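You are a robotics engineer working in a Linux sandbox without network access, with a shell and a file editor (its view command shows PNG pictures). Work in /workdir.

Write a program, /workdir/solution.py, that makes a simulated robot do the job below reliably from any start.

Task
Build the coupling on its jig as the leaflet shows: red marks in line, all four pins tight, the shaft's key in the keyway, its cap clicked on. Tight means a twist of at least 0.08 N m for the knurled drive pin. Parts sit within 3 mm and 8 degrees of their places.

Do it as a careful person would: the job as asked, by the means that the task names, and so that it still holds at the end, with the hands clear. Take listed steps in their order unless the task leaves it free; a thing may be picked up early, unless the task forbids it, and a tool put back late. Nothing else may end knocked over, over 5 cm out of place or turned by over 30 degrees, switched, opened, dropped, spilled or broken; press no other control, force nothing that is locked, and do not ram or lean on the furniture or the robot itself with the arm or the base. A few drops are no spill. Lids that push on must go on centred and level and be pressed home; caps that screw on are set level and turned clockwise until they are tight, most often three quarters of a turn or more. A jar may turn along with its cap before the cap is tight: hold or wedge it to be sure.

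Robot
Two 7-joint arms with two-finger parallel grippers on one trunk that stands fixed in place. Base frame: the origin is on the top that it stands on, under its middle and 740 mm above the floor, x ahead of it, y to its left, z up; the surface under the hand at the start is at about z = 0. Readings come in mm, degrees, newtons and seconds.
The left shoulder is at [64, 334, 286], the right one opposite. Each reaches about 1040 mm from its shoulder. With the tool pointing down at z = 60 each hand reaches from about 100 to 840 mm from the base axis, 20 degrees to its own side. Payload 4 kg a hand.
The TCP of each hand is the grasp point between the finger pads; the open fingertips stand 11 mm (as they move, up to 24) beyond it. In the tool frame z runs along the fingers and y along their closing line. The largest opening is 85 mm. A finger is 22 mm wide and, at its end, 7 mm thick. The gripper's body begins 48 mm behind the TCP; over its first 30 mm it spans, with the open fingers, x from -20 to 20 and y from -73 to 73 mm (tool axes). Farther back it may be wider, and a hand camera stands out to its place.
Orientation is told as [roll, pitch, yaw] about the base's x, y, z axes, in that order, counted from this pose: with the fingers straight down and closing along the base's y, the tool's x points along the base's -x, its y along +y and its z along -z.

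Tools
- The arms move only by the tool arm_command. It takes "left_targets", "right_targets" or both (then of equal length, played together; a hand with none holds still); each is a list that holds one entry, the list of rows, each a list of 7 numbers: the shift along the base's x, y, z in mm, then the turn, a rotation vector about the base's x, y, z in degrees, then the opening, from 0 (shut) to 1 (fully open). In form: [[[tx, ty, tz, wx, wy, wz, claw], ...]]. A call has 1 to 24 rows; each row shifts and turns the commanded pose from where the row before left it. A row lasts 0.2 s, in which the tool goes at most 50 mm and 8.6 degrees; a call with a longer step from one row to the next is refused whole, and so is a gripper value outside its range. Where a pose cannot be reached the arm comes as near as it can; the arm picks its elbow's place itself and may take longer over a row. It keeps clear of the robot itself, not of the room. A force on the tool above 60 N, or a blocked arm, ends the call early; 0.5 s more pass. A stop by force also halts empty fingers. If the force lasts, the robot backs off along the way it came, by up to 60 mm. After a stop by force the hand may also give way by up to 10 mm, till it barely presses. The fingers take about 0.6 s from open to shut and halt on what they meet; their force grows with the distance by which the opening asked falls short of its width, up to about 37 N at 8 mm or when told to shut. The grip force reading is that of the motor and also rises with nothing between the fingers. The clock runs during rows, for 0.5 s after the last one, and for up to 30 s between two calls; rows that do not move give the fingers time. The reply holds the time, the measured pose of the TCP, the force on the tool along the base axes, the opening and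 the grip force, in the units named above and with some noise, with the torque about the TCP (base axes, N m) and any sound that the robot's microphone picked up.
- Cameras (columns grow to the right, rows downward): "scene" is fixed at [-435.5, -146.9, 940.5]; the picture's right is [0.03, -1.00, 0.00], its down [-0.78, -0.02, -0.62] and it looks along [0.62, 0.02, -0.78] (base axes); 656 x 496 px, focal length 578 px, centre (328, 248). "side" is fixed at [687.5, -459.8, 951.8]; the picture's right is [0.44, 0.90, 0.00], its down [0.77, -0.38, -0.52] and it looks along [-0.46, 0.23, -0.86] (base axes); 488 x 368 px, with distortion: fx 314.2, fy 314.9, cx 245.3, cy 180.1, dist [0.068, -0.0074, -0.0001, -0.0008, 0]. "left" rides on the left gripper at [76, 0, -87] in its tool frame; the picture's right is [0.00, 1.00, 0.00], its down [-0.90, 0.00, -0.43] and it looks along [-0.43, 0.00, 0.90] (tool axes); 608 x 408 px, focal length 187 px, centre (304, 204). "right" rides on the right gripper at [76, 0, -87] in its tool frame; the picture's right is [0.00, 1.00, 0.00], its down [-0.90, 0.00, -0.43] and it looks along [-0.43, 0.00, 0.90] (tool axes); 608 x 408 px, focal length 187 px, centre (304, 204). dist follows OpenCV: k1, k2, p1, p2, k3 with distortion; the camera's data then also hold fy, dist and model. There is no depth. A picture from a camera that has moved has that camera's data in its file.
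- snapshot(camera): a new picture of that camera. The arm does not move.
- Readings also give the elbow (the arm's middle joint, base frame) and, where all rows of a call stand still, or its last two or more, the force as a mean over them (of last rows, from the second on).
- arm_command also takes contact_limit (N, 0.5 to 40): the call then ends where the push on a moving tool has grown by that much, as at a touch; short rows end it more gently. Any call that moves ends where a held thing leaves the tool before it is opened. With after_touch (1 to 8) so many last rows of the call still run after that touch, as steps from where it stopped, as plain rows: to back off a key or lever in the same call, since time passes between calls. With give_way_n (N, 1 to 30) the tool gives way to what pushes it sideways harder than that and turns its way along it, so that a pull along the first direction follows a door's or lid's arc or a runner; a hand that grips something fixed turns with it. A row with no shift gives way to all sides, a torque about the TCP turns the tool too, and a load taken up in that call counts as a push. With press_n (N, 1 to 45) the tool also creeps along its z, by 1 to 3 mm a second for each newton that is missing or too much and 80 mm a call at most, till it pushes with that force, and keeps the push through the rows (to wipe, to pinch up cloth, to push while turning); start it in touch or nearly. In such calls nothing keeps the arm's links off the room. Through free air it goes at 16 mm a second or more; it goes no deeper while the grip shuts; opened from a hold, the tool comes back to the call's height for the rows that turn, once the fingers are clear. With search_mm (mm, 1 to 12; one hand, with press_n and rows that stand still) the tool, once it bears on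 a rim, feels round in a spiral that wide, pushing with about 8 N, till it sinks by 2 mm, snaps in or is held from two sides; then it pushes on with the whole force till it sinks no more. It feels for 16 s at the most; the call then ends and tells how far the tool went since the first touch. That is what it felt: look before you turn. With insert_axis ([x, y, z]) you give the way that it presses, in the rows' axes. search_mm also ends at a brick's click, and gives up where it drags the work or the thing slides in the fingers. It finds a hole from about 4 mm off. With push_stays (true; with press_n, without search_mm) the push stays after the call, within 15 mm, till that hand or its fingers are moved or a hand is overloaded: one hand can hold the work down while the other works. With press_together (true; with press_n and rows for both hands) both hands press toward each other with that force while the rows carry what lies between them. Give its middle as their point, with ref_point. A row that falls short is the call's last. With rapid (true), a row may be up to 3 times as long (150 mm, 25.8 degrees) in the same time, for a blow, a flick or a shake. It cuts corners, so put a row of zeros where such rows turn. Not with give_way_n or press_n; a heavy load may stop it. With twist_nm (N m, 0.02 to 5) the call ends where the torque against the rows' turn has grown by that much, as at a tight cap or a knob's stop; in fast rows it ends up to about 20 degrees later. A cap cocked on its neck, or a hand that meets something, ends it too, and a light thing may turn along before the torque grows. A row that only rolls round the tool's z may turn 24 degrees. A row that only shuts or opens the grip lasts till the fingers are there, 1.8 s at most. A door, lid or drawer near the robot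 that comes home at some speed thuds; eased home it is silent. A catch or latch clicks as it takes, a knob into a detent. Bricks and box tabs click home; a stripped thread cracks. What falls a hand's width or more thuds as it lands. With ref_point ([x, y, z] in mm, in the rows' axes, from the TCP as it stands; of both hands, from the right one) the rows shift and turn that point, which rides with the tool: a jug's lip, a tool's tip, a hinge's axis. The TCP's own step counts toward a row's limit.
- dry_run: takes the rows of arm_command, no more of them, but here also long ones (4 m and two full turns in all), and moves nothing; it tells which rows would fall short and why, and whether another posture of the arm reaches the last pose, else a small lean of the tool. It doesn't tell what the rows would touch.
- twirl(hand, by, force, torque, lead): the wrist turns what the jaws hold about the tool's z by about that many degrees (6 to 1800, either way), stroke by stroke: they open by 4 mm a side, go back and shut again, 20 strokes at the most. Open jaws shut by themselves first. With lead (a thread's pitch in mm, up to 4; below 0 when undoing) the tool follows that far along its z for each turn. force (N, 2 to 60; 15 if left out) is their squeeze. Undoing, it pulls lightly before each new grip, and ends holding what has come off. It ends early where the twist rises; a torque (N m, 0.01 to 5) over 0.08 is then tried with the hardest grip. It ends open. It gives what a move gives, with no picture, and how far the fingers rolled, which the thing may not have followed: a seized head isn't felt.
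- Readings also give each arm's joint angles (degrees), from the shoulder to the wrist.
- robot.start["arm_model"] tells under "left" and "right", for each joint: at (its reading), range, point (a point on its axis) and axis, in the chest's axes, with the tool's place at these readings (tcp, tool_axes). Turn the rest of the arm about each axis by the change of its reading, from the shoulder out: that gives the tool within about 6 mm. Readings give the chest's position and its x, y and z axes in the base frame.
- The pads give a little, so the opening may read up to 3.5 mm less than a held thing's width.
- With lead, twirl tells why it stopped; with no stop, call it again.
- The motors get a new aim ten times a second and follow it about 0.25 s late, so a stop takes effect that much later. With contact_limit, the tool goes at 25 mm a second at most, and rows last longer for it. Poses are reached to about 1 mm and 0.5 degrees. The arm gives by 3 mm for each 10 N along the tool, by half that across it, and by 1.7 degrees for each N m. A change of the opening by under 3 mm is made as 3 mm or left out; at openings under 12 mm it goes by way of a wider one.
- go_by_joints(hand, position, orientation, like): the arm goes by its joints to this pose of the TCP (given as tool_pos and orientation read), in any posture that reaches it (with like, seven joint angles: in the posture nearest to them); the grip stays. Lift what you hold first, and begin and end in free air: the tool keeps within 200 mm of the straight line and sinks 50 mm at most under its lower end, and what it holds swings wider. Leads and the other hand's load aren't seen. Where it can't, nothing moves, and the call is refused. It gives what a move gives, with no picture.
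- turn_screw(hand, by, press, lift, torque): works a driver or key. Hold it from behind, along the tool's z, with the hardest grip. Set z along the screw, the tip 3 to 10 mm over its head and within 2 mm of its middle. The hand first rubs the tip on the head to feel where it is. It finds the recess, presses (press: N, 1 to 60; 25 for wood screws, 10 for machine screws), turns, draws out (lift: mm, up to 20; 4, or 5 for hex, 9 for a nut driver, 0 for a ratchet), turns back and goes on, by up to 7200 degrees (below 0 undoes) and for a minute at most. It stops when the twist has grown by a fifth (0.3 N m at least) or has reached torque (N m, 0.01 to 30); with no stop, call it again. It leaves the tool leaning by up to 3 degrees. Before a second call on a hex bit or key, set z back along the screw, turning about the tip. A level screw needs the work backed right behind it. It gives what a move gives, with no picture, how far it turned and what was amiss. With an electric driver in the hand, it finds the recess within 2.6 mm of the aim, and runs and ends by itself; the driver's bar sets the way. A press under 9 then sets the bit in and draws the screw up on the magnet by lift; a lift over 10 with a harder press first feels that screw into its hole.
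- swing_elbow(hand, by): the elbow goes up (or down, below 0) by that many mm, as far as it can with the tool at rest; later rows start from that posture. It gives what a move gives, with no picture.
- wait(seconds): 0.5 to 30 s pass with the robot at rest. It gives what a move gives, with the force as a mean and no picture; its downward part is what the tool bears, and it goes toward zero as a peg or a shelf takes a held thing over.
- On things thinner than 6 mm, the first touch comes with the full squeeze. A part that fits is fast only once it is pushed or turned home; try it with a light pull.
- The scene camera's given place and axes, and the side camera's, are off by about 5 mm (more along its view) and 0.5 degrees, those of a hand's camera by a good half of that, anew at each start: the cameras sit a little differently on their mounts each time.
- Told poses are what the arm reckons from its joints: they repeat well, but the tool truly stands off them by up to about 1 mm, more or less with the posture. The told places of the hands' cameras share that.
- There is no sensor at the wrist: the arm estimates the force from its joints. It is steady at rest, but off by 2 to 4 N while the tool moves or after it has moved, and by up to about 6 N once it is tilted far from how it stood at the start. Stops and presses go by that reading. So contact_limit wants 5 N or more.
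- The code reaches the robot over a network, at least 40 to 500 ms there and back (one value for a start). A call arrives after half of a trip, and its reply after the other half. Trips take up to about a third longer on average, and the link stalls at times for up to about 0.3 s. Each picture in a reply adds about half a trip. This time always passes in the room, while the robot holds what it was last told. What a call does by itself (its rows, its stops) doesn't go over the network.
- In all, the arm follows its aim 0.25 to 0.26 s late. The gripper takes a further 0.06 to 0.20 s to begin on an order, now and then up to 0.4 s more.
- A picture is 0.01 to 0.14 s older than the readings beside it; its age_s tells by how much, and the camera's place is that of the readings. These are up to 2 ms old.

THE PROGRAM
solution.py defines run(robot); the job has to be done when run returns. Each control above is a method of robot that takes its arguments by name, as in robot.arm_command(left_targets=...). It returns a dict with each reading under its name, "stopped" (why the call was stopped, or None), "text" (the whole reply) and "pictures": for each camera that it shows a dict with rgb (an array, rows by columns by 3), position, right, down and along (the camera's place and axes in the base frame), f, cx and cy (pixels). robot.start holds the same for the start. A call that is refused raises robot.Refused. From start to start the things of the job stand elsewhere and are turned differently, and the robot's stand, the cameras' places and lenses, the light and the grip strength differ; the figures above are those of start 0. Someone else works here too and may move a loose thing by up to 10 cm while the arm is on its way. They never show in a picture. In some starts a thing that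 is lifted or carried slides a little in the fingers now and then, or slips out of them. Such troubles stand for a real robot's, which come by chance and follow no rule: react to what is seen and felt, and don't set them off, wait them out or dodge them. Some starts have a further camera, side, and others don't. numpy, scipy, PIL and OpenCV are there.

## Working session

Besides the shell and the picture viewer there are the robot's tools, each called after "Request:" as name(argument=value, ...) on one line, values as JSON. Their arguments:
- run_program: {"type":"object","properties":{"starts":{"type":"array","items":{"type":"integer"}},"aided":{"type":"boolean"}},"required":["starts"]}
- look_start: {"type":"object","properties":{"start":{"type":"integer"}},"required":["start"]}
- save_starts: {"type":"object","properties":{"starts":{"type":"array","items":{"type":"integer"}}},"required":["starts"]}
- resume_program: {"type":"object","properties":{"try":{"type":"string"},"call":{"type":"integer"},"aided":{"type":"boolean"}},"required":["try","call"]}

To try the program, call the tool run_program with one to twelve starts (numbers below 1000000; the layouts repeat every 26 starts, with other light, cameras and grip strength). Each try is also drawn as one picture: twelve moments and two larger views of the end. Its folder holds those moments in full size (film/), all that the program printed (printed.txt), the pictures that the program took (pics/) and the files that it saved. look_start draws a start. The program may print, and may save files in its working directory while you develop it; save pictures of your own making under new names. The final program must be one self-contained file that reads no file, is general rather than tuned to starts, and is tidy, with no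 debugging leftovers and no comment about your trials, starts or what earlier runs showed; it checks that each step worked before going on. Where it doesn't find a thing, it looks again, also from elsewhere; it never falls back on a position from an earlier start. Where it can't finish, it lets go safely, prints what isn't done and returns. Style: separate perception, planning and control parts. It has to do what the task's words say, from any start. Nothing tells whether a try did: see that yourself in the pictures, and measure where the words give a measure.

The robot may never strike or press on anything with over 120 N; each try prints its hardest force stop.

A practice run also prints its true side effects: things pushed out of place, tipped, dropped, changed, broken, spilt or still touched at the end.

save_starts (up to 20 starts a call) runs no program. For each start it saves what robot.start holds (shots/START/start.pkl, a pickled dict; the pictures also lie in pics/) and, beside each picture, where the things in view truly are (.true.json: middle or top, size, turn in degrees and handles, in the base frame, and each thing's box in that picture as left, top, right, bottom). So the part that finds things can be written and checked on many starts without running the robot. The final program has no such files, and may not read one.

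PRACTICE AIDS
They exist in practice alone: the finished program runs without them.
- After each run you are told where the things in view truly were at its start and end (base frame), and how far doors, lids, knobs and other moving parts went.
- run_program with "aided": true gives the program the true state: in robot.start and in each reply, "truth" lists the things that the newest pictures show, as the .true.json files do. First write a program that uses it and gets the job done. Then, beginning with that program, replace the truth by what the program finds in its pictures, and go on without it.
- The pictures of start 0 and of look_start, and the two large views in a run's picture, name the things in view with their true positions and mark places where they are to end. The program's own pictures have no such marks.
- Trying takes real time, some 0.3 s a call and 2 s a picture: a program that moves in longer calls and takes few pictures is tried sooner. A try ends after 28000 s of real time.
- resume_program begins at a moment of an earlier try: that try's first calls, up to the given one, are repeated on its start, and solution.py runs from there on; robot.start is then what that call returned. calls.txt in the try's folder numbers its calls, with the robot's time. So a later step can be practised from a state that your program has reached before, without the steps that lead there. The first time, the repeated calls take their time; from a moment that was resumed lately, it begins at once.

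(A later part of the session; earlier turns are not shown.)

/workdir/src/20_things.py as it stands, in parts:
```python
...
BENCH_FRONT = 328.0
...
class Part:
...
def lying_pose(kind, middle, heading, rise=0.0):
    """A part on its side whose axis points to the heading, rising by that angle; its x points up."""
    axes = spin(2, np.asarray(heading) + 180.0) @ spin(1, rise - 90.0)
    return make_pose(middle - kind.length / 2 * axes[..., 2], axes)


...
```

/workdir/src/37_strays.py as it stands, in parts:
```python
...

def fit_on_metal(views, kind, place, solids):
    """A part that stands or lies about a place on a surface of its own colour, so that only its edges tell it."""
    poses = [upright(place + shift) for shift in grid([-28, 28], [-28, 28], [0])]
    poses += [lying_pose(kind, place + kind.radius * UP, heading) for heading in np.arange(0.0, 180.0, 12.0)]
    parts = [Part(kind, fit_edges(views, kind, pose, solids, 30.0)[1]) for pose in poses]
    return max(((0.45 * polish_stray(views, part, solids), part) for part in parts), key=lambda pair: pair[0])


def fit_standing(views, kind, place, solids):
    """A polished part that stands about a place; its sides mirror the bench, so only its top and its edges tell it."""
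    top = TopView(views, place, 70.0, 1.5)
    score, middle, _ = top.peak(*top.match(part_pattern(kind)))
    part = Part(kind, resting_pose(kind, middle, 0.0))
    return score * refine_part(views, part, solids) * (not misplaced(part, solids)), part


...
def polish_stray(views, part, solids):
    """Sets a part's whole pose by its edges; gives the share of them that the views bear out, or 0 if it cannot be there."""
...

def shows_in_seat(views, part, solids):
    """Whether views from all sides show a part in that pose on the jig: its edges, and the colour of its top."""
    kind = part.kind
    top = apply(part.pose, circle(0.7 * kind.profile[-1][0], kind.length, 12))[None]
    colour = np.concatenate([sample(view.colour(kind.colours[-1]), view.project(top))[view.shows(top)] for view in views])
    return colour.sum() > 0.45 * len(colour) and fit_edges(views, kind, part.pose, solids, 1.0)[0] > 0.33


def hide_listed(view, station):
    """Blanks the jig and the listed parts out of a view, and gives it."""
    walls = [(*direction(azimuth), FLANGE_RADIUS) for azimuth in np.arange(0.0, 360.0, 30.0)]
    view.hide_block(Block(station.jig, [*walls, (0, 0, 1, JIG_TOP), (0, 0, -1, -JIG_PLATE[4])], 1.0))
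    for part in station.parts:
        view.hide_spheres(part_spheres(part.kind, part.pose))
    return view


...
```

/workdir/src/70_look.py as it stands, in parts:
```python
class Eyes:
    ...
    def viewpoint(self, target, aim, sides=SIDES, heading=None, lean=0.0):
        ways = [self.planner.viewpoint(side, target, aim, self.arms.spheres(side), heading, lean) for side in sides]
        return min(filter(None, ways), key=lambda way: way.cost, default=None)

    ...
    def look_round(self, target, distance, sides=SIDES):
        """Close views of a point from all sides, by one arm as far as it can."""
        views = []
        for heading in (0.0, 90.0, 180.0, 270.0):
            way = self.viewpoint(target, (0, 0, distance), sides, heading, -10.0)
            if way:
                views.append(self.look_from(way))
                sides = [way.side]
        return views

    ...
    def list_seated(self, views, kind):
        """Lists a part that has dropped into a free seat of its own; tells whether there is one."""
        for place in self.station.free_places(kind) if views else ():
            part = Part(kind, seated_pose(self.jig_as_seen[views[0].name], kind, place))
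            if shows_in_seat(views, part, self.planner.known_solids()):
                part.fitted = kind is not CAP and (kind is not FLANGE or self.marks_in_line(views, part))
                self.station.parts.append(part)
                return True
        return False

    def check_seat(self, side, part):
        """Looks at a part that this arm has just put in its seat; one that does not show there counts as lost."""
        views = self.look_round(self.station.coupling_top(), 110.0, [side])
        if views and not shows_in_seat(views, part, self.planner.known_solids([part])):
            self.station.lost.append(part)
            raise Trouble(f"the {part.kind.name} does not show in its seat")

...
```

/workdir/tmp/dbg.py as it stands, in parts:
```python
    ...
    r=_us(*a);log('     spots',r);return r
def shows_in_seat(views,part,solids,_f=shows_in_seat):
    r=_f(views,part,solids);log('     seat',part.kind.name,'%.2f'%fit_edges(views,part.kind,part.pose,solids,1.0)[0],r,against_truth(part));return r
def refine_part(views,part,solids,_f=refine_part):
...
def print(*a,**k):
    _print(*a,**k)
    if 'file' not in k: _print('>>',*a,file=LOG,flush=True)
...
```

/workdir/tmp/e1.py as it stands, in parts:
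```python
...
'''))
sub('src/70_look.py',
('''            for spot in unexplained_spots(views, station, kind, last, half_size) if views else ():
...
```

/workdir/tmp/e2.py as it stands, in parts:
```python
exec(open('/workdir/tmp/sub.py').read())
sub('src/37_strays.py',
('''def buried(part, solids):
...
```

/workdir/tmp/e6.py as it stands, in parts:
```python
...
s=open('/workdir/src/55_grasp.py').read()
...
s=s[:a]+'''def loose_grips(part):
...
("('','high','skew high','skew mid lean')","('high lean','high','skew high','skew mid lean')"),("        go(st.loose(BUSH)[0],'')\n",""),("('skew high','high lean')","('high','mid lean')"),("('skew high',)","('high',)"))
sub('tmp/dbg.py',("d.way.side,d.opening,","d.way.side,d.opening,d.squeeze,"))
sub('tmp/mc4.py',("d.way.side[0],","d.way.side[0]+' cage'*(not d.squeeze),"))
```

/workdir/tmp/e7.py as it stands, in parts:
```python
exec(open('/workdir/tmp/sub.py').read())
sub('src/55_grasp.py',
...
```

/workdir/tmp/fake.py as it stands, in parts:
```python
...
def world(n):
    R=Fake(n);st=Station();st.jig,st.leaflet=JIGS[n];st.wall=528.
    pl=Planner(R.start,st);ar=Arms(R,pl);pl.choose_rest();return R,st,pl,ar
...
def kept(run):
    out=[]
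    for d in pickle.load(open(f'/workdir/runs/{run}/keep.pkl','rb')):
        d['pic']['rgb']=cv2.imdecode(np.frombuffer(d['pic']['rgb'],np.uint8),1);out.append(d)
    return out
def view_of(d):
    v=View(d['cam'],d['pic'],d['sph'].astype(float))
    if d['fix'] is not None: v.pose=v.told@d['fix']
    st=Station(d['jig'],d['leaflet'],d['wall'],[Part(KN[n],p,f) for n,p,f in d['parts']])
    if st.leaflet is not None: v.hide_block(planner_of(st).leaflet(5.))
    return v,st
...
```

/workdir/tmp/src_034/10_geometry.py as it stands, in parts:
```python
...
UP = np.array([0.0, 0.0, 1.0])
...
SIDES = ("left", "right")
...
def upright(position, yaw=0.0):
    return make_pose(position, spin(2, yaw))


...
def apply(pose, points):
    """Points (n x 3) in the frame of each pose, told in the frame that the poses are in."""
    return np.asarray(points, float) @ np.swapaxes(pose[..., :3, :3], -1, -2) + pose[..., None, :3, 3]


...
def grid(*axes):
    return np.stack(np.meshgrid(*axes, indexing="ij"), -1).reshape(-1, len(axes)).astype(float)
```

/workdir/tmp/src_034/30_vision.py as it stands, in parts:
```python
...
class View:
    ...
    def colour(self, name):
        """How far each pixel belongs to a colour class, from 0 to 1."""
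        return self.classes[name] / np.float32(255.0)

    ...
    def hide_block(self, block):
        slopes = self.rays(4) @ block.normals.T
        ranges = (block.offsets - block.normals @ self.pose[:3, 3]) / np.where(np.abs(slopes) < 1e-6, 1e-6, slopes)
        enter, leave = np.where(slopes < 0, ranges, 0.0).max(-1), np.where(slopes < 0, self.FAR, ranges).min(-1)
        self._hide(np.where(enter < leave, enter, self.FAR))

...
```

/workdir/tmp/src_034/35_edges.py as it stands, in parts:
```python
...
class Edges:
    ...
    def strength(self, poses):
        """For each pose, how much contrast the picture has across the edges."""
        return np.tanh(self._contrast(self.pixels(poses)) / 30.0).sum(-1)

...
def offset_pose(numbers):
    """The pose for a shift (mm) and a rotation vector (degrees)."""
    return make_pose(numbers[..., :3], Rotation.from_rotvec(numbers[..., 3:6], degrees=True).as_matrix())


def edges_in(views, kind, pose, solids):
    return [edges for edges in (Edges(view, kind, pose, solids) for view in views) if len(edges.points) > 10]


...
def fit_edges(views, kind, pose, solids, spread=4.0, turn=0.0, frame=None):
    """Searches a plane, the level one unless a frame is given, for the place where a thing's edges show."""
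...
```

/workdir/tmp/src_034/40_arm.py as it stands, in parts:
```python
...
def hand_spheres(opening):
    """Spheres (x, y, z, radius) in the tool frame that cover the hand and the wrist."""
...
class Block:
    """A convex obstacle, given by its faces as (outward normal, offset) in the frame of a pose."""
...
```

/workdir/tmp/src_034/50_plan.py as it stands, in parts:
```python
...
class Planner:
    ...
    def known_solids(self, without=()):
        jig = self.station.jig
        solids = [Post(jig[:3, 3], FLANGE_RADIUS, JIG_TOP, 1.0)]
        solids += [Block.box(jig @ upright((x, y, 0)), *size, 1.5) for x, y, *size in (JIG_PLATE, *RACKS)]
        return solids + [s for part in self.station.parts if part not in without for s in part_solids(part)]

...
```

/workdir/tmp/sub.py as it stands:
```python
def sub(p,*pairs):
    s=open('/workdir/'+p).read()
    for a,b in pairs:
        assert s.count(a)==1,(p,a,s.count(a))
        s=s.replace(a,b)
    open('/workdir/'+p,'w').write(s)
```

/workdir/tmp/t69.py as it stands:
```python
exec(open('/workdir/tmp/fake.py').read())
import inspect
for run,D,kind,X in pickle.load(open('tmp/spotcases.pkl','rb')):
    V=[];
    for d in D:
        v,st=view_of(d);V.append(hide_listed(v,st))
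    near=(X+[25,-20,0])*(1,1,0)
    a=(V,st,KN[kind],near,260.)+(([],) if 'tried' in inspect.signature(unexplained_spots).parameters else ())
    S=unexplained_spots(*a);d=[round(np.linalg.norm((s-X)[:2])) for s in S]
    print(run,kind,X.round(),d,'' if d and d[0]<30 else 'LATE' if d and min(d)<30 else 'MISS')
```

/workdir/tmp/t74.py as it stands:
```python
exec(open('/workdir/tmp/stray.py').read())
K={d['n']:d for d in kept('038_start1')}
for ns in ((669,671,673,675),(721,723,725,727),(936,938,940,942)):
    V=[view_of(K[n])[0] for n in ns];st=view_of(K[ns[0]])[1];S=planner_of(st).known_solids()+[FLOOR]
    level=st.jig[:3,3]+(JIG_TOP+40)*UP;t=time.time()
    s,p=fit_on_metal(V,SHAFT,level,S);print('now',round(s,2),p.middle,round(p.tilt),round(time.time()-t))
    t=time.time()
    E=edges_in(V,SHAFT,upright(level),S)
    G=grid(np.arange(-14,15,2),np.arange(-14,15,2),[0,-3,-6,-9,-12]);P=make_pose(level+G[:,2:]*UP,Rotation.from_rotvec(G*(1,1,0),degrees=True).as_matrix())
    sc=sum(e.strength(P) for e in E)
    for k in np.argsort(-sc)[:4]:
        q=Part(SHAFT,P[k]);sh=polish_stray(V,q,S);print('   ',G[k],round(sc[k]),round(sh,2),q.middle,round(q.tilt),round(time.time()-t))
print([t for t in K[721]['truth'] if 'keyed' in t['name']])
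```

```bash
cd /workdir && cat > tmp/e8.py <<'EOF'
exec(open('/workdir/tmp/sub.py').read())
sub('src/37_strays.py',
('''    """A part that stands or lies about a place on a surface of its own colour, so that only its edges tell it."""
''','''    """A part that stands, leans or lies about a hole in a surface of its own colour, so that only its edges tell it."""
    leans = grid(np.arange(-20, 21, 2), np.arange(-20, 21, 2), [0, -3, -6, -9, -12])
    askew = offset_pose(np.column_stack([place + leans[:, 2:] * UP, leans * (1, 1, 0)]))
    askew = askew[np.argmax(sum(edges.strength(askew) for edges in edges_in(views, kind, upright(place), solids)))]
'''),
('''for pose in poses]
    return max(((0.45''','''for pose in poses] + [Part(kind, askew)]
    return max(((0.45'''),
('''def shows_in_seat(views, part, solids):
    """Whether views from all sides show a part in that pose on the jig: its edges, and the colour of its top."""''',
'''def shows_in_seat(views, part, solids, least):
    """Whether views from all sides show a part in that pose on the jig: that share of its edges, and its top's colour."""'''),
('solids, 1.0)[0] > 0.33','solids, 1.0)[0] > least'),
('''    """Blanks the jig and the listed parts out of a view, and gives it."""
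''','''    """Blanks the floor, the jig and the listed parts out of a view, and gives it."""
    view.hide_block(Block(station.jig, [(-1, 0, 0, -BENCH_FRONT), (0, 0, 1, 0)], 0.0))
'''))
sub('src/70_look.py',
('shows_in_seat(views, part, self.planner.known_solids()):','shows_in_seat(views, part, self.planner.known_solids(), 0.42):'),
('self.planner.known_solids([part])):','self.planner.known_solids([part]), 0.33):'),
('''        """Close views of a point from all sides, by one arm as far as it can."""
        views = []
        for heading in (0.0, 90.0, 180.0, 270.0):
            way = self.viewpoint(target, (0, 0, distance), sides, heading, -10.0)
''','''        """Views of a point from all sides, from as near as there is room, by one arm as far as it can."""
        views = []
        for heading in (0.0, 90.0, 180.0, 270.0):
            ways = (self.viewpoint(target, (0, 0, distance + more), sides, heading, -10.0) for more in (0.0, 40.0, 100.0))
            way = next(filter(None, ways), None)
'''))
sub('tmp/dbg.py',('def shows_in_seat(views,part,solids,_f=shows_in_seat):\n    r=_f(views,part,solids)','def shows_in_seat(views,part,solids,least,_f=shows_in_seat):\n    r=_f(views,part,solids,least)'))
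EOF
python tmp/e8.py; python tmp/t74.py | grep now; python tmp/t69.py > tmp/t69_new.txt; grep "LATE\|MISS" tmp/t69_new.txt; grep start70 tmp/t69_new.txt; awk '{print NF}' tmp/t69_new.txt | sort | uniq -c
cat > tmp/t75.py <<'EOF'
exec(open('/workdir/tmp/fake.py').read())
K={d['n']:d for d in kept('038_start1')}
R,st,pl,ar=world(1);s=view_of(K[967])[1];st.jig,st.leaflet,st.parts=s.jig,s.leaflet,s.parts;st.surveyed=False;pl.joints=dict(pl.rest)
X=np.array([92.3,33.8,12.])
for more in (0,40,100,160):
  for h in (0,90,180,270):
    w=min(filter(None,[pl.viewpoint(side,X,(0,0,102+more),hand_spheres(45),h,-10.) for side in SIDES]),key=lambda w:w.cost,default=None)
    print(more,h,w and (w.side,round(w.cost,1),apply(w.poses[0],[pl.camera_place[w.side]])[0].round()))
EOF
python tmp/t75.py
```

```text
now 0.27 [205.33  80.59 135.82] 10 6
now 0.22 [205.11  81.19 135.62] 11 7
now 0.27 [205.01  81.31 134.92] 10 6
024_start6 pin [141. 197.  10.] [354, 13, 68, 160] LATE
026_start27 bush [  12. -100.   12.] [] MISS
026_start35 bush [ 285. -262.   69.] [] MISS
026_start46 spacer [213.  99.  72.] [] MISS
034_start70 spigot [  84. -446.   17.] [3, 85, 240, 255] 
     12 10
     12 6
     30 7
     16 8
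      9 9
0 0 None
0 90 None
0 180 None
0 270 None
40 0 ('right', np.float64(1.4), array([168.,  34., 240.]))
40 90 ('right', np.float64(1.7), array([112., 107., 240.]))
40 180 ('right', np.float64(7.7), array([ 19.,  54., 240.]))
40 270 ('right', np.float64(4.2), array([146., -20., 240.]))
100 0 ('right', np.float64(0.9), array([168.,  34., 300.]))
100 90 ('right', np.float64(1.1), array([112., 107., 300.]))
100 180 ('right', np.float64(6.7), array([160.,  -5., 300.]))
100 270 ('left', np.float64(1.0), array([ 131., -110.,  271.]))
160 0 ('right', np.float64(0.6), array([256.,  34., 329.]))
160 90 ('right', np.float64(0.9), array([135., 192., 329.]))
160 180 ('right', np.float64(2.1), array([109.,  34., 368.]))
160 270 ('left', np.float64(1.0), array([ 135., -125.,  329.]))
```

```bash
cd /workdir && cat > tmp/e9.py <<'EOF'
exec(open('/workdir/tmp/sub.py').read())
s=open('/workdir/src/37_strays.py').read()
a=s.index('def fit_on_metal(');b=s.index('def fit_standing(')
s=s[:a]+'''def fit_on_metal(views, kind, place, solids):
    """A part that stands, lies or leans about a hole in a surface of its own colour, so that only its edges tell it."""
    poses = [upright(place + shift) for shift in grid([-28, 28], [-28, 28], [0])]
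    poses += [lying_pose(kind, place + kind.radius * UP, heading) for heading in np.arange(0.0, 180.0, 12.0)]
    poses = [fit_edges(views, kind, pose, solids, 30.0)[1] for pose in poses]
    leans = grid(np.arange(-20, 21, 2), np.arange(-20, 21, 2), [0, -3, -6, -9, -12])
    askew = offset_pose(np.column_stack([place + leans[:, 2:] * UP, leans * (1, 1, 0)]))
    strength = sum((edges.strength(askew) for edges in edges_in(views, kind, upright(place), solids)), np.zeros(len(askew)))
    parts = [Part(kind, pose) for pose in (*poses, *askew[np.argsort(strength)[-4:]])]
    return max(((0.45 * polish_stray(views, part, solids), part) for part in parts), key=lambda pair: pair[0])


'''+s[b:]
open('/workdir/src/37_strays.py','w').write(s)
sub('src/37_strays.py',('[(-1, 0, 0, -BENCH_FRONT), (0, 0, 1, 0)], 0.0))','[(-1, 0, 0, -BENCH_FRONT), (0, 0, 1, 0), (0, 0, -1, 0)], 1.0))'))
EOF
python tmp/e9.py; python tmp/t74.py | grep now; python tmp/t69.py > tmp/t69_new.txt; grep "LATE\|MISS" tmp/t69_new.txt; grep start70 tmp/t69_new.txt; awk '{print NF}' tmp/t69_new.txt | sort | uniq -c; ./build.sh; python tmp/names.py;  cat res.sh
```

```text
now 0.27 [205.26  80.56 135.66] 10 8
now 0.28 [205.76  80.92 133.95] 9 8
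now 0.27 [204.93  81.39 135.44] 10 6
026_start35 bush [ 285. -262.   69.] [] MISS
026_start46 spacer [213.  99.  72.] [] MISS
034_start70 spigot [  84. -446.   17.] [1, 240, 255, 277] 
     14 10
     13 6
     21 7
      4 8
     27 9
undefined {}
unused []
long []
#!/bin/sh
# res.sh TRY CALL: debug build that resumes from that try's saved state
python3 -c "
import base64;print('RESUME=($2,%r)'%base64.b64encode(open('/workdir/runs/$1/state_$2.pkl','rb').read()).decode())" > /workdir/tmp/resume.py
/workdir/build.sh tmp/dbg.py tmp/resume.py
```

```bash
cd /workdir && ls && wc -l src/*.py solution.py && cat build.sh && ls runs | tail -20
```

```text
build.sh
pics
res.sh
runs
shots
solution.py
src
src_018
src_020
src_024
src_030
start0
tmp
util.py
     6 src/00_doc.py
    93 src/10_geometry.py
   169 src/20_things.py
   212 src/30_vision.py
   143 src/35_edges.py
   137 src/36_parts.py
   188 src/37_strays.py
   188 src/40_arm.py
   206 src/50_plan.py
   133 src/52_path.py
   327 src/55_grasp.py
   136 src/60_control.py
   234 src/70_look.py
   321 src/80_job.py
  2493 solution.py
  4986 total
#!/bin/bash
# usage: build.sh [extra files...]
cd /workdir; cat src/[0-8]*.py "$@" > solution.py
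034_start72
034_start74
034_start75
034_start76
035_start22
035_start3
036_start22
036_start3
037_start77
037_start78
037_start79
037_start80
037_start81
037_start96
038_start1
038_start10
038_start15
038_start20
038_start24
038_start8
```

```bash
cd /workdir && cat src/00_doc.py src/10_geometry.py src/20_things.py src/80_job.py
```

```text
"""Builds the pin and bush coupling on its jig, following the leaflet.

The cameras find the jig and the loose parts. One arm at a time then looks at a part closely, picks it up, carries it
low over the bench and feels it into its seat. A part that has moved, slipped or fallen over is searched for, set
right on the bench and fitted afresh.
"""
from contextlib import suppress
from dataclasses import dataclass, field

import cv2
import numpy as np
from scipy.ndimage import gaussian_filter1d, map_coordinates
from scipy.optimize import least_squares
from scipy.sparse.csgraph import dijkstra
from scipy.spatial.transform import Rotation

# ======================================================================================
# Geometry helpers (mm and degrees; a pose is a 4 x 4 matrix)
# ======================================================================================

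UP = np.array([0.0, 0.0, 1.0])
TOOL_DOWN = np.diag([-1.0, 1.0, -1.0])
SIDES = ("left", "right")


def other_side(side):
    return SIDES[side == SIDES[0]]


def unit(v):
    v = np.asarray(v, float)
    return v / np.maximum(np.linalg.norm(v, axis=-1, keepdims=True), 1e-9)


def wrap(angle):
    return (angle + 180.0) % 360.0 - 180.0


def direction(azimuth):
    a = np.radians(azimuth)
    return np.stack([np.cos(a), np.sin(a), np.zeros_like(a)], -1)


def azimuth_of(v):
    return np.degrees(np.arctan2(v[..., 1], v[..., 0]))


def spin(axis, angle):
    """Rotation matrices about the coordinate axis with that index."""
    a = np.radians(np.asarray(angle, float))
    i, j = (axis + 1) % 3, (axis + 2) % 3
    m = np.zeros(a.shape + (3, 3))
    m[..., axis, axis] = 1.0
    m[..., i, i] = m[..., j, j] = np.cos(a)
    m[..., j, i] = np.sin(a)
    m[..., i, j] = -np.sin(a)
    return m


def make_pose(position=(0, 0, 0), axes=np.eye(3)):
    position = np.asarray(position, float)
    pose = np.zeros(np.broadcast_shapes(position.shape[:-1], axes.shape[:-2]) + (4, 4))
    pose[..., :3, :3], pose[..., :3, 3], pose[..., 3, 3] = axes, position, 1.0
    return pose


def upright(position, yaw=0.0):
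    return make_pose(position, spin(2, yaw))


def tool_pose(position, heading, lean=0.0):
    """Jaws level, the hand camera toward the heading, the fingers leaning that way too."""
    return make_pose(position, spin(2, np.asarray(heading) + 180.0) @ spin(1, lean) @ TOOL_DOWN)


def shifted(pose, shift):
    return make_pose(pose[..., :3, 3] + shift, pose[..., :3, :3])


def backed_off(pose, distance):
    return shifted(pose, -distance * pose[..., :3, 2])


def apply(pose, points):
    """Points (n x 3) in the frame of each pose, told in the frame that the poses are in."""
    return np.asarray(points, float) @ np.swapaxes(pose[..., :3, :3], -1, -2) + pose[..., None, :3, 3]


def turn_between(start, end):
    return Rotation.from_matrix(end[:3, :3] @ start[:3, :3].T).as_rotvec(degrees=True)


def circle(radius, z=0.0, count=24, centre=(0.0, 0.0)):
    return radius * direction(np.arange(count) * 360.0 / count) + [centre[0], centre[1], z]


def grid(*axes):
    return np.stack(np.meshgrid(*axes, indexing="ij"), -1).reshape(-1, len(axes)).astype(float)


# ======================================================================================
# The work station and the parts
# ======================================================================================

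# The jig's frame: origin on the bench under the fixed flange, x toward its red mark.
JIG_TOP = 62.3
FLANGE_RADIUS = 60.0
FLANGE_PLATE = 12.0
HUB_RADIUS = 20.5
HOLES = 44.0 * direction(np.array([45.0, 135.0, 225.0, 315.0]))
JIG_PLATE = (0.0, 0.0, 124.0, 156.0, 10.0)  # middle x and y, then the size along x, y and z
RACKS = ((55.0, 210.0, 36.0, 176.0, 26.0), (55.0, -200.0, 46.0, 120.0, 14.0))
LEAFLET = (420.0, 193.0, 265.0)  # width, depth of its foot and height; its frame has x toward the reader
LEAFLET_LEAN = 30.0

# Room is left for boxes along the back wall, from so far to each side of the jig.
STOCK_ASIDE, STOCK_DEPTH, STOCK_HEIGHT = 370.0, 240.0, 135.0
WORK_ASIDE = 560.0  # farther to the sides the bench holds other things
BENCH_FRONT = 328.0


@dataclass(frozen=True)
class Kind:
    """A turned part. Its frame has z along its axis from the end that goes in first, x toward its key or mark."""
    name: str
    count: int
    profile: tuple  # cylinders as (radius, from z, to z)
    colours: tuple  # one for each cylinder
    mouths: tuple = ()  # the rims of its holes as (radius, z, x, y)
    looks: tuple = ()  # its profile as pictures show it, where polished metal mirrors the bench
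    bevel: float = 0.0  # how much smaller its rims look
    chamfer: float = 0.0  # how far from its ends they lie
    grip_depth: float = 0.0  # how far the fingertips reach over it when it is taken from above
    keyed: bool = False
    reversible: bool = False

    @property
    def length(self):
        return self.profile[-1][2]

    @property
    def radius(self):
        return max(radius for radius, _, _ in self.profile)

    @property
    def balance(self):
        """How far along its axis its weight is centred."""
        radii, starts, ends = np.transpose(self.profile)
        return np.average((starts + ends) / 2, weights=radii ** 2 * (ends - starts))

    def radius_at(self, z):
        return max(radius for radius, z0, z1 in self.profile if z0 <= np.clip(z, 0.0, self.length) <= z1)


def bolt_circle(radius, z):
    return tuple((radius, z, x, y) for x, y, _ in HOLES)


JIG = Kind("jig", 1, ((FLANGE_RADIUS, JIG_TOP - 0.5, JIG_TOP),), ("pale",),
           (*bolt_circle(11.6, JIG_TOP), (10.4, JIG_TOP, 0, 0)))
BUSH = Kind("bush", 4, ((11.0, 0.0, 24.0),), ("orange",), ((5.35, 0.0, 0, 0), (5.35, 24.0, 0, 0)),
            bevel=0.2, chamfer=0.6, grip_depth=10.0, reversible=True)
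SPIGOT = Kind("spigot", 1, ((10.0, 0.0, 34.0),), ("pale",), bevel=0.2, chamfer=0.8, grip_depth=15.0, reversible=True)
SPACER = Kind("spacer", 1, ((21.0, 0.0, 10.0),), ("orange",), ((10.5, 0.0, 0, 0), (10.5, 10.0, 0, 0)),
              bevel=0.4, grip_depth=8.0, reversible=True)
FLANGE = Kind("flange", 1, ((FLANGE_RADIUS, 0.0, FLANGE_PLATE), (HUB_RADIUS, FLANGE_PLATE, 30.0)), ("pale", "pale"),
              (*bolt_circle(6.3, FLANGE_PLATE), (10.1, 30.0, 0, 0)), grip_depth=15.0, keyed=True)
PIN = Kind("pin", 4, ((5.0, 0.0, 24.0), (6.0, 24.0, 36.0), (8.5, 36.0, 60.0)), ("pale", "pale", "dark"),
           looks=((4.2, 1.0, 23.5), (5.5, 23.5, 35.5), (8.5, 35.5, 59.5)), bevel=0.3, grip_depth=14.0)
SHAFT = Kind("shaft", 1, ((10.0, 0.0, 76.0),), ("pale",), bevel=0.2, chamfer=0.8, grip_depth=26.0, keyed=True)
CAP = Kind("cap", 1, ((12.5, 0.0, 18.0),), ("red",), ((10.0, 0.0, 0, 0),), chamfer=1.2, grip_depth=14.0)
KINDS = (FLANGE, SPACER, CAP, BUSH, PIN, SHAFT, SPIGOT)


@dataclass(eq=False)
class Part:
    kind: Kind
    pose: np.ndarray
    fitted: bool = False
    turned: float = 0.0  # how far it has been screwed in

    @property
    def middle(self):
        return self.point(self.kind.length / 2)

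    @property
    def tilt(self):
        return np.degrees(np.arccos(np.clip(self.pose[2, 2], -1.0, 1.0)))

    @property
    def lying(self):
        return 40.0 < self.tilt < 140.0

    @property
    def at_rest(self):
        """Whether it stands or lies the way that such parts are laid out."""
        return abs(self.tilt - 90.0) < 4.0 if self.kind is PIN else self.tilt < 6.0

    def point(self, along):
        return self.pose[:3, 3] + along * self.pose[:3, 2]

    def reversed(self):
        """The same body with its ends changed round."""
        return Part(self.kind, self.pose @ make_pose(self.kind.length * UP, spin(0, 180.0)))


@dataclass
class Station:
    """What is known of the bench."""
    jig: np.ndarray = None
    leaflet: np.ndarray = None
    wall: float = None
    parts: list = field(default_factory=list)
    lost: list = field(default_factory=list)  # parts to look for, as they were last seen
    surveyed: bool = False  # whether the loose parts are where they are listed

    def loose(self, kind=None):
        return [part for part in self.parts if not part.fitted and kind in (None, part.kind)]

    def fitted(self, kind=None):
        return [part for part in self.parts if part.fitted and kind in (None, part.kind)]

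    def free_places(self, kind):
        """The places on the jig, in its frame, that still wait for a part of this kind."""
        taken = [apply(np.linalg.inv(self.jig), [part.middle])[0] for part in self.fitted(kind)]
        return [place for place in (HOLES if kind.count > 1 else np.zeros((1, 3)))
                if all(np.linalg.norm((place - other)[:2]) > 15.0 for other in taken)]

    def coupling_top(self):
        """The point on the jig's axis that is as high as all that is fitted."""
        return self.jig[:3, 3] + max([JIG_TOP] + [part.point(part.kind.length)[2] for part in self.fitted()]) * UP


def lying_pose(kind, middle, heading, rise=0.0):
    """A part on its side whose axis points to the heading, rising by that angle; its x points up."""
    axes = spin(2, np.asarray(heading) + 180.0) @ spin(1, rise - 90.0)
    return make_pose(middle - kind.length / 2 * axes[..., 2], axes)


def resting_pose(kind, middle, yaw):
    """The usual pose of a loose part on the bench: a pin lies, the others stand."""
    return lying_pose(PIN, (*middle[:2], PIN.radius), yaw) if kind is PIN else upright((*middle[:2], 0.0), yaw)


@dataclass(frozen=True)
class Seat:
    """Where a part is to go."""
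    pose: np.ndarray
    entry: float = 0.0  # how far above that pose it meets the mouth of its hole
    short: float = 0.0  # how far above that pose the hand lets go of it
    freedom: float = 180.0  # how far it may be turned either way about the vertical
    on_bench: bool = False


# For each kind: the height of its foot over the fixed flange's top, then the seat's entry and short.
SEATS = {BUSH: (-16.0, 16.0, 4.0), SPIGOT: (-16.0, 16.0, 0.0), SPACER: (0.0, 18.0, 0.0), FLANGE: (10.0, 8.0, 0.0),
         PIN: (-12.3, 34.3, 5.0), SHAFT: (18.0, 22.0, 0.0), CAP: (78.7, 15.3, 1.2)}


def seat_on(jig, kind, place=(0.0, 0.0, 0.0)):
    height, entry, short = SEATS[kind]
    return Seat(jig @ upright(place + (JIG_TOP + height) * UP), entry, short, 0.0 if kind.keyed else 180.0)


def seated_pose(jig, kind, place):
    """Where a part comes to rest once it is let go; a pin stands on its thread until it is turned."""
    seat = seat_on(jig, kind, place)
    return shifted(seat.pose, seat.short * (kind is PIN) * UP)


class Hands:
    """The handling of one part at a time: picking it up, fitting it, and putting it back if that fails."""

    TIGHTENING_TORQUE = 0.15
    THREAD_TURN = 900.0  # a pin turns at least so far before it is home
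    STROKES = (60.0, 24.0)  # the shorter one is for tight spots
    TWIRL_TIPS = JIG_TOP + 42.2  # the fingertips' height on a pin's head: just above the hub

    def __init__(self, arms, eyes):
        self.arms, self.eyes, self.planner, self.station = arms, eyes, arms.planner, arms.planner.station

    # ---- picking up

    def aim_at(self, transfer):
        """Brings the hand near the part and looks. Gives the pose to grasp it from, or None if it has moved."""
        part, planned = transfer.part, Part(transfer.part.kind, transfer.start)
        self.arms.set_opening(transfer.side, transfer.opening)
        self.arms.travel(transfer.side, transfer.pick.joints)
        self.eyes.confirm(transfer.side, part)
        if np.linalg.norm(part.middle - planned.middle) > 4.0 or np.linalg.norm(turn_between(planned.pose, part.pose)) > 8.0:
            return None
        return part.pose @ np.linalg.inv(planned.pose) @ transfer.pick.poses[3]

    def grasp(self, transfer, grasp):
        """Takes hold of the part; gives its pose in the hand, where the jaws have centred it."""
        arms, side, part = self.arms, transfer.side, transfer.part
        arms.move(side, backed_off(grasp, 30.0))
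        arms.settle(side, backed_off(grasp, 30.0))
        if arms.feel_toward(side, grasp) < 2.5:
            arms.settle(side, grasp)
            arms.set_opening(side, 0.0)
            if self.holding(transfer):
                hold = np.linalg.inv(arms.pose(side)) @ part.pose
                return shifted(hold, (0.0, -apply(np.linalg.inv(arms.pose(side)), [grasp[:3, 3]])[0, 1], 0.0))
            arms.set_opening(side, transfer.opening)
        arms.move(side, backed_off(grasp, LOOK_DISTANCE))
        if not part.at_rest:
            self.station.lost.append(part)
        raise Trouble(f"the hand did not get hold of the {part.kind.name}")

    def holding(self, transfer):
        return -3.5 < self.arms.width(transfer.side) - transfer.width < 2.5

    def keep(self, transfer):
        if not self.holding(transfer):
            raise Trouble(f"the {transfer.part.kind.name} slipped in the fingers")

    # ---- putting down

    def let_go(self, transfer):
        arms, side = self.arms, transfer.side
        arms.set_opening(side, min(arms.width(side), transfer.width + 3.0) + RELEASE_PLAY)
        arms.load[side] = np.zeros((0, 4))
        arms.move(side, backed_off(arms.pose(side), 50.0))

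    def set_down(self, transfer, target):
        arms, side = self.arms, transfer.side
        arms.feel_toward(side, shifted(target, 12.0 * UP))
        arms.feel_toward(side, shifted(target, -0.5 * UP), 10.0, 6.0)
        if arms.width(side) < 4.0:
            raise Trouble(f"the {transfer.part.kind.name} slipped out of the hand")
        self.let_go(transfer)

    def insert(self, transfer, target):
        """Lowers the part into its seat, feeling for the hole if it meets the rim."""
        arms, side, seat = self.arms, transfer.side, transfer.seat
        depth = seat.entry - seat.short
        above = shifted(target, (depth + 4.0) * UP)

        def height():
            self.keep(transfer)
            return arms.pose(side)[2, 3] - target[2, 3]

        if arms.feel_toward(side, above) < 2.5:
            arms.settle(side, above)
            self.keep(transfer)
            arms.feel_toward(side, shifted(target, -0.7 * UP), 10.0, 6.0)
        for _ in range(2):
            if 2.5 < height() < depth + 6.0:
                arms.rows(side, np.zeros((8, 6)), press_n=9.0, insert_axis=[0, 0, -1], search_mm=5.0)
        if not -5.0 < height() < min(depth / 2, 8.0):
            arms.move(side, shifted(arms.pose(side), (depth + HOVER_HEIGHT - height()) * UP), 40.0)
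            raise Trouble(f"the {transfer.part.kind.name} did not go in")

    def click_on(self, side):
        """Presses the cap, which sits on the shaft, until it is heard to snap."""
        arms, start = self.arms, self.arms.pose(side)
        for depth in (5.0, 8.0, 11.0, None):
            if any("snap" in sound for sound in arms.sounds):
                push = max(arms.reading[f"{side}_wrist_force"][2] - 3.0, 0.0)
                arms.move(side, shifted(arms.pose(side), 0.3 * push * UP), 10.0)
                return
            if depth:
                arms.move(side, shifted(start, -depth * UP), 5.0, contact_limit=32.0)
        arms.move(side, shifted(start, (SEATS[CAP][1] + HOVER_HEIGHT) * UP), 40.0)
        raise Trouble("the cap did not click")

    def fit(self, transfer, hold, place):
        """Puts the held part, which hovers over its seat, into it."""
        arms, side, part = self.arms, transfer.side, transfer.part
        base = self.eyes.see_coupling(side)
        seat = seat_on(base, part.kind, place)
        axes = base[:3, :3] @ self.station.jig[:3, :3].T @ transfer.place.poses[2][:3, :3]
        arms.sounds.clear()
        self.insert(transfer, make_pose(seat.pose[:3, 3] + seat.short * UP - axes @ hold[:3, 3], axes))
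        if part.kind is CAP:
            self.click_on(side)
        self.let_go(transfer)
        part.pose = seated_pose(base, part.kind, place)
        part.fitted = part.kind is not FLANGE or self.eyes.marks_in_line([arms.look(side)], part)

    # ---- whole moves

    def carry_out(self, transfer, place=None):
        """Takes a part to a spot on the bench, or to that place on the jig."""
        arms, side, part = self.arms, transfer.side, transfer.part
        grasp = self.aim_at(transfer)
        if grasp is None:
            return
        hold = self.grasp(transfer, grasp)
        self.station.parts.remove(part)
        arms.load[side] = part_spheres(part.kind, hold)
        lifted = shifted(grasp, transfer.pick.poses[5][:3, 3] - transfer.pick.poses[4][:3, 3])
        posture, _ = self.planner.models[side].follow(self.planner.joints[side], lifted)
        path = arms.find_way(side, posture, transfer.place.joints)
        if path is None:
            self.let_go(transfer)
            self.station.parts.append(part)
            raise Trouble(f"no clear way to carry the {part.kind.name}")
        try:
            arms.move(side, lifted)
            self.keep(transfer)
            arms.travel(side, transfer.place.joints, path)
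            self.keep(transfer)
            if transfer.seat.on_bench:
                self.set_down(transfer, transfer.place.poses[2])
                part.pose = transfer.end
            else:
                self.fit(transfer, hold, place)
        except Trouble:
            self.take_back(transfer, hold, posture, grasp)
            raise
        self.station.parts.append(part)
        if part.fitted:
            self.eyes.check_seat(side, part)

    def take_back(self, transfer, hold, posture, grasp):
        """After a mishap: puts the part back where it was picked up, or else notes where it left the hand."""
        arms, side, part = self.arms, transfer.side, transfer.part
        arms.call("wait", seconds=0.5)
        if arms.width(side) > 4.0:
            with suppress(Trouble):
                arms.travel(side, posture)
                self.set_down(transfer, grasp)
                self.station.parts.append(part)
                return
        if arms.width(side) > 4.0:
            lowest = (apply(arms.pose(side), arms.spheres(side)[:, :3])[:, 2] - arms.spheres(side)[:, 3]).min()
            with suppress(Trouble):
                arms.feel_toward(side, shifted(arms.pose(side), -lowest * UP))
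        self.station.lost.append(Part(part.kind, arms.pose(side) @ hold))
        self.let_go(transfer)

    def drag(self, drag):
        """Slides a part along the bench; where it then lies has to be looked for."""
        arms, side, poses = self.arms, drag.way.side, drag.way.poses
        arms.set_opening(side, drag.opening)
        arms.travel(side, drag.way.joints)
        self.station.lost.append(drag.part)
        arms.settle(side, poses[0])
        if arms.feel_toward(side, poses[2]) < 4.0:
            arms.set_opening(side, 0.0 if drag.squeeze else drag.opening)
            arms.feel_toward(side, poses[4], 25.0, 12.0)
            arms.set_opening(side, drag.opening)
        arms.move(side, backed_off(arms.pose(side), 45.0))

    def stance_at(self, pin, stroke):
        """The best way for an arm to take a pin's head from above with room to roll by a stroke, or None."""
        width = 2 * PIN.radius
        grips = tool_pose((*pin.pose[:2, 3], self.TWIRL_TIPS + fingertip_reach(width)), np.arange(0.0, 360.0, 7.5))
        hand = hand_spheres(width + 10.0)
        swept = np.vstack([np.column_stack([hand[:, :3] @ turn.T, hand[:, 3]])
                           for turn in spin(2, np.linspace(-10.0, stroke + 5.0, 6))])
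        poses = np.stack([backed_off(grips, 50.0), grips], 1)
        ways = [way for side in SIDES for way in self.planner.reach(side, poses, [hand, swept], [])]
        return min(ways, key=lambda way: way.cost + (way.joints[6] / 100) ** 2, default=None)

    def tighten(self, pin):
        """Turns a pin that stands in its hole until it is tight."""
        arms, width = self.arms, 2 * PIN.radius
        for stroke in self.STROKES:
            way = self.stance_at(pin, stroke)
            if way:
                break
        else:
            raise Trouble("a pin is out of reach")
        side = way.side
        arms.set_opening(side, width + 10.0)
        arms.travel(side, way.joints)
        flange = Post(self.station.jig[:3, 3], FLANGE_RADIUS, JIG_TOP + 21.0, 0.0)
        share, pose = fit_edges([arms.look(side)], PIN, pin.pose, [flange], 3.0)
        if share > 0.3:
            pin.pose = pose
        tight = self.screw_in(side, pin, make_pose((*pin.pose[:2, 3], way.poses[1][2, 3]), way.poses[1][:3, :3]), stroke)
        arms.set_opening(side, width + 10.0)
        arms.move(side, backed_off(arms.pose(side), 50.0))
        if not tight:
            raise Trouble("a pin did not come tight")
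        pin.pose = shifted(pin.pose, -SEATS[PIN][2] * UP)

    def screw_in(self, side, pin, grip, stroke):
        """Twirls a pin; tells whether its thread has run out and the twist reaches the torque on grip after grip."""
        arms, stops = self.arms, 0
        for _ in range(int(2400 / stroke)):
            if arms.feel_toward(side, grip) > 2.5:
                break
            reading = arms.call("twirl", hand=side, by=stroke, force=15, torque=self.TIGHTENING_TORQUE)
            pin.turned += reading["fingers rolled"]
            if reading["stopped"] and "torque" not in reading["stopped"]:
                break
            stops = stops + 1 if reading["stopped"] else 0
            if stops >= (2 if pin.turned > self.THREAD_TURN else 5):
                return True
        return False


class Job:
    """The leaflet's steps in their order, each tried again after a fresh look if it goes wrong."""

    def __init__(self, robot):
        self.station = Station()
        self.planner = Planner(robot.start, self.station)
        self.transfers = TransferPlanner(self.planner)
        self.arms = Arms(robot, self.planner)
        self.eyes = Eyes(self.arms)
        self.hands = Hands(self.arms, self.eyes)
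        self.steps = [("find the jig", self.find_jig),
                      ("find the parts", self.eyes.take_stock),
                      ("make room", self.make_room),
                      *((f"put in bush {k}", self.fit, BUSH, k) for k in (1, 2, 3, 4)),
                      ("put in the spigot", self.fit, SPIGOT),
                      ("put on the spacer", self.fit, SPACER),
                      ("put on the flange, red marks in line", self.fit, FLANGE),
                      *((f"put in pin {k}", self.fit, PIN, k) for k in (1, 2, 3, 4)),
                      *((f"tighten pin {k}", self.tighten, k) for k in (1, 2, 3, 4)),
                      ("put in the shaft, key in the keyway", self.fit, SHAFT),
                      ("click on the cap", self.fit, CAP)]

    def find_jig(self):
        self.eyes.find_station()
        self.planner.choose_rest()

    def make_room(self):
        """Brings into the open what is propped up, or what the hands could not get at beside the finished coupling."""
        for kind in (PIN, SHAFT, CAP) * 2:
            self.eyes.find_lost()
            for part in [p for p in self.station.loose(kind) if not p.at_rest or self.transfers.hemmed_in(p)]:
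                transfer = self.transfers.aside(part)
                if transfer:
                    self.attempt("make room", self.carry_out, transfer, times=1)

    def fit(self, kind, number=1):
        """Goes on until so many parts of a kind are on the jig."""
        station = self.station
        for _ in range(12):
            self.eyes.find_lost()
            if len(station.fitted(kind)) >= number:
                return
            if kind in (PIN, SHAFT, CAP):
                self.fit(FLANGE)
            parts, place = station.loose(kind), station.free_places(kind)[0]
            if not parts:
                station.lost.append(Part(kind, station.jig))
                raise Trouble(f"no {kind.name} is in sight")
            known = kind is not SHAFT or not parts[0].at_rest or self.eyes.study_key(parts[0])
            transfer = self.transfers.choose(parts, seat_on(station.jig, kind, place), lambda part: known and part.at_rest)
            transfer = transfer or self.transfers.clearing(parts[0])
            if transfer:
                self.carry_out(transfer, place)
            else:
                self.draw_out(parts[0])
        raise Trouble(f"the {kind.name} did not get to its place")

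    def carry_out(self, transfer, place=None):
        try:
            self.hands.carry_out(transfer, place)
        except Trouble:
            self.transfers.failed_grasps.append(transfer.pick.poses[3])
            raise

    def draw_out(self, part):
        drag = self.transfers.dragging(part)
        if drag is None:
            self.station.lost.append(part)
            raise Trouble(f"no way to bring a {part.kind.name} to its place")
        self.hands.drag(drag)

    def tighten(self, number):
        self.hands.tighten(self.station.fitted(PIN)[number - 1])

    def attempt(self, name, action, *arguments, times=10):
        for _ in range(times):
            try:
                action(*arguments)
                return True
            except (Trouble, self.arms.robot.Refused) as trouble:
                print(f"{name}: {trouble}")
        return False

    def run(self):
        while self.steps and self.attempt(*self.steps[0]):
            self.steps.pop(0)
        for side in sorted(self.planner.rest, key=self.arms.resting.__contains__):
            self.attempt(f"clear the {side} hand", self.arms.rest, side)
        print("Not done: " + "; ".join(step[0] for step in self.steps) if self.steps else "The coupling is built.")


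def run(robot):
    Job(robot).run()
```

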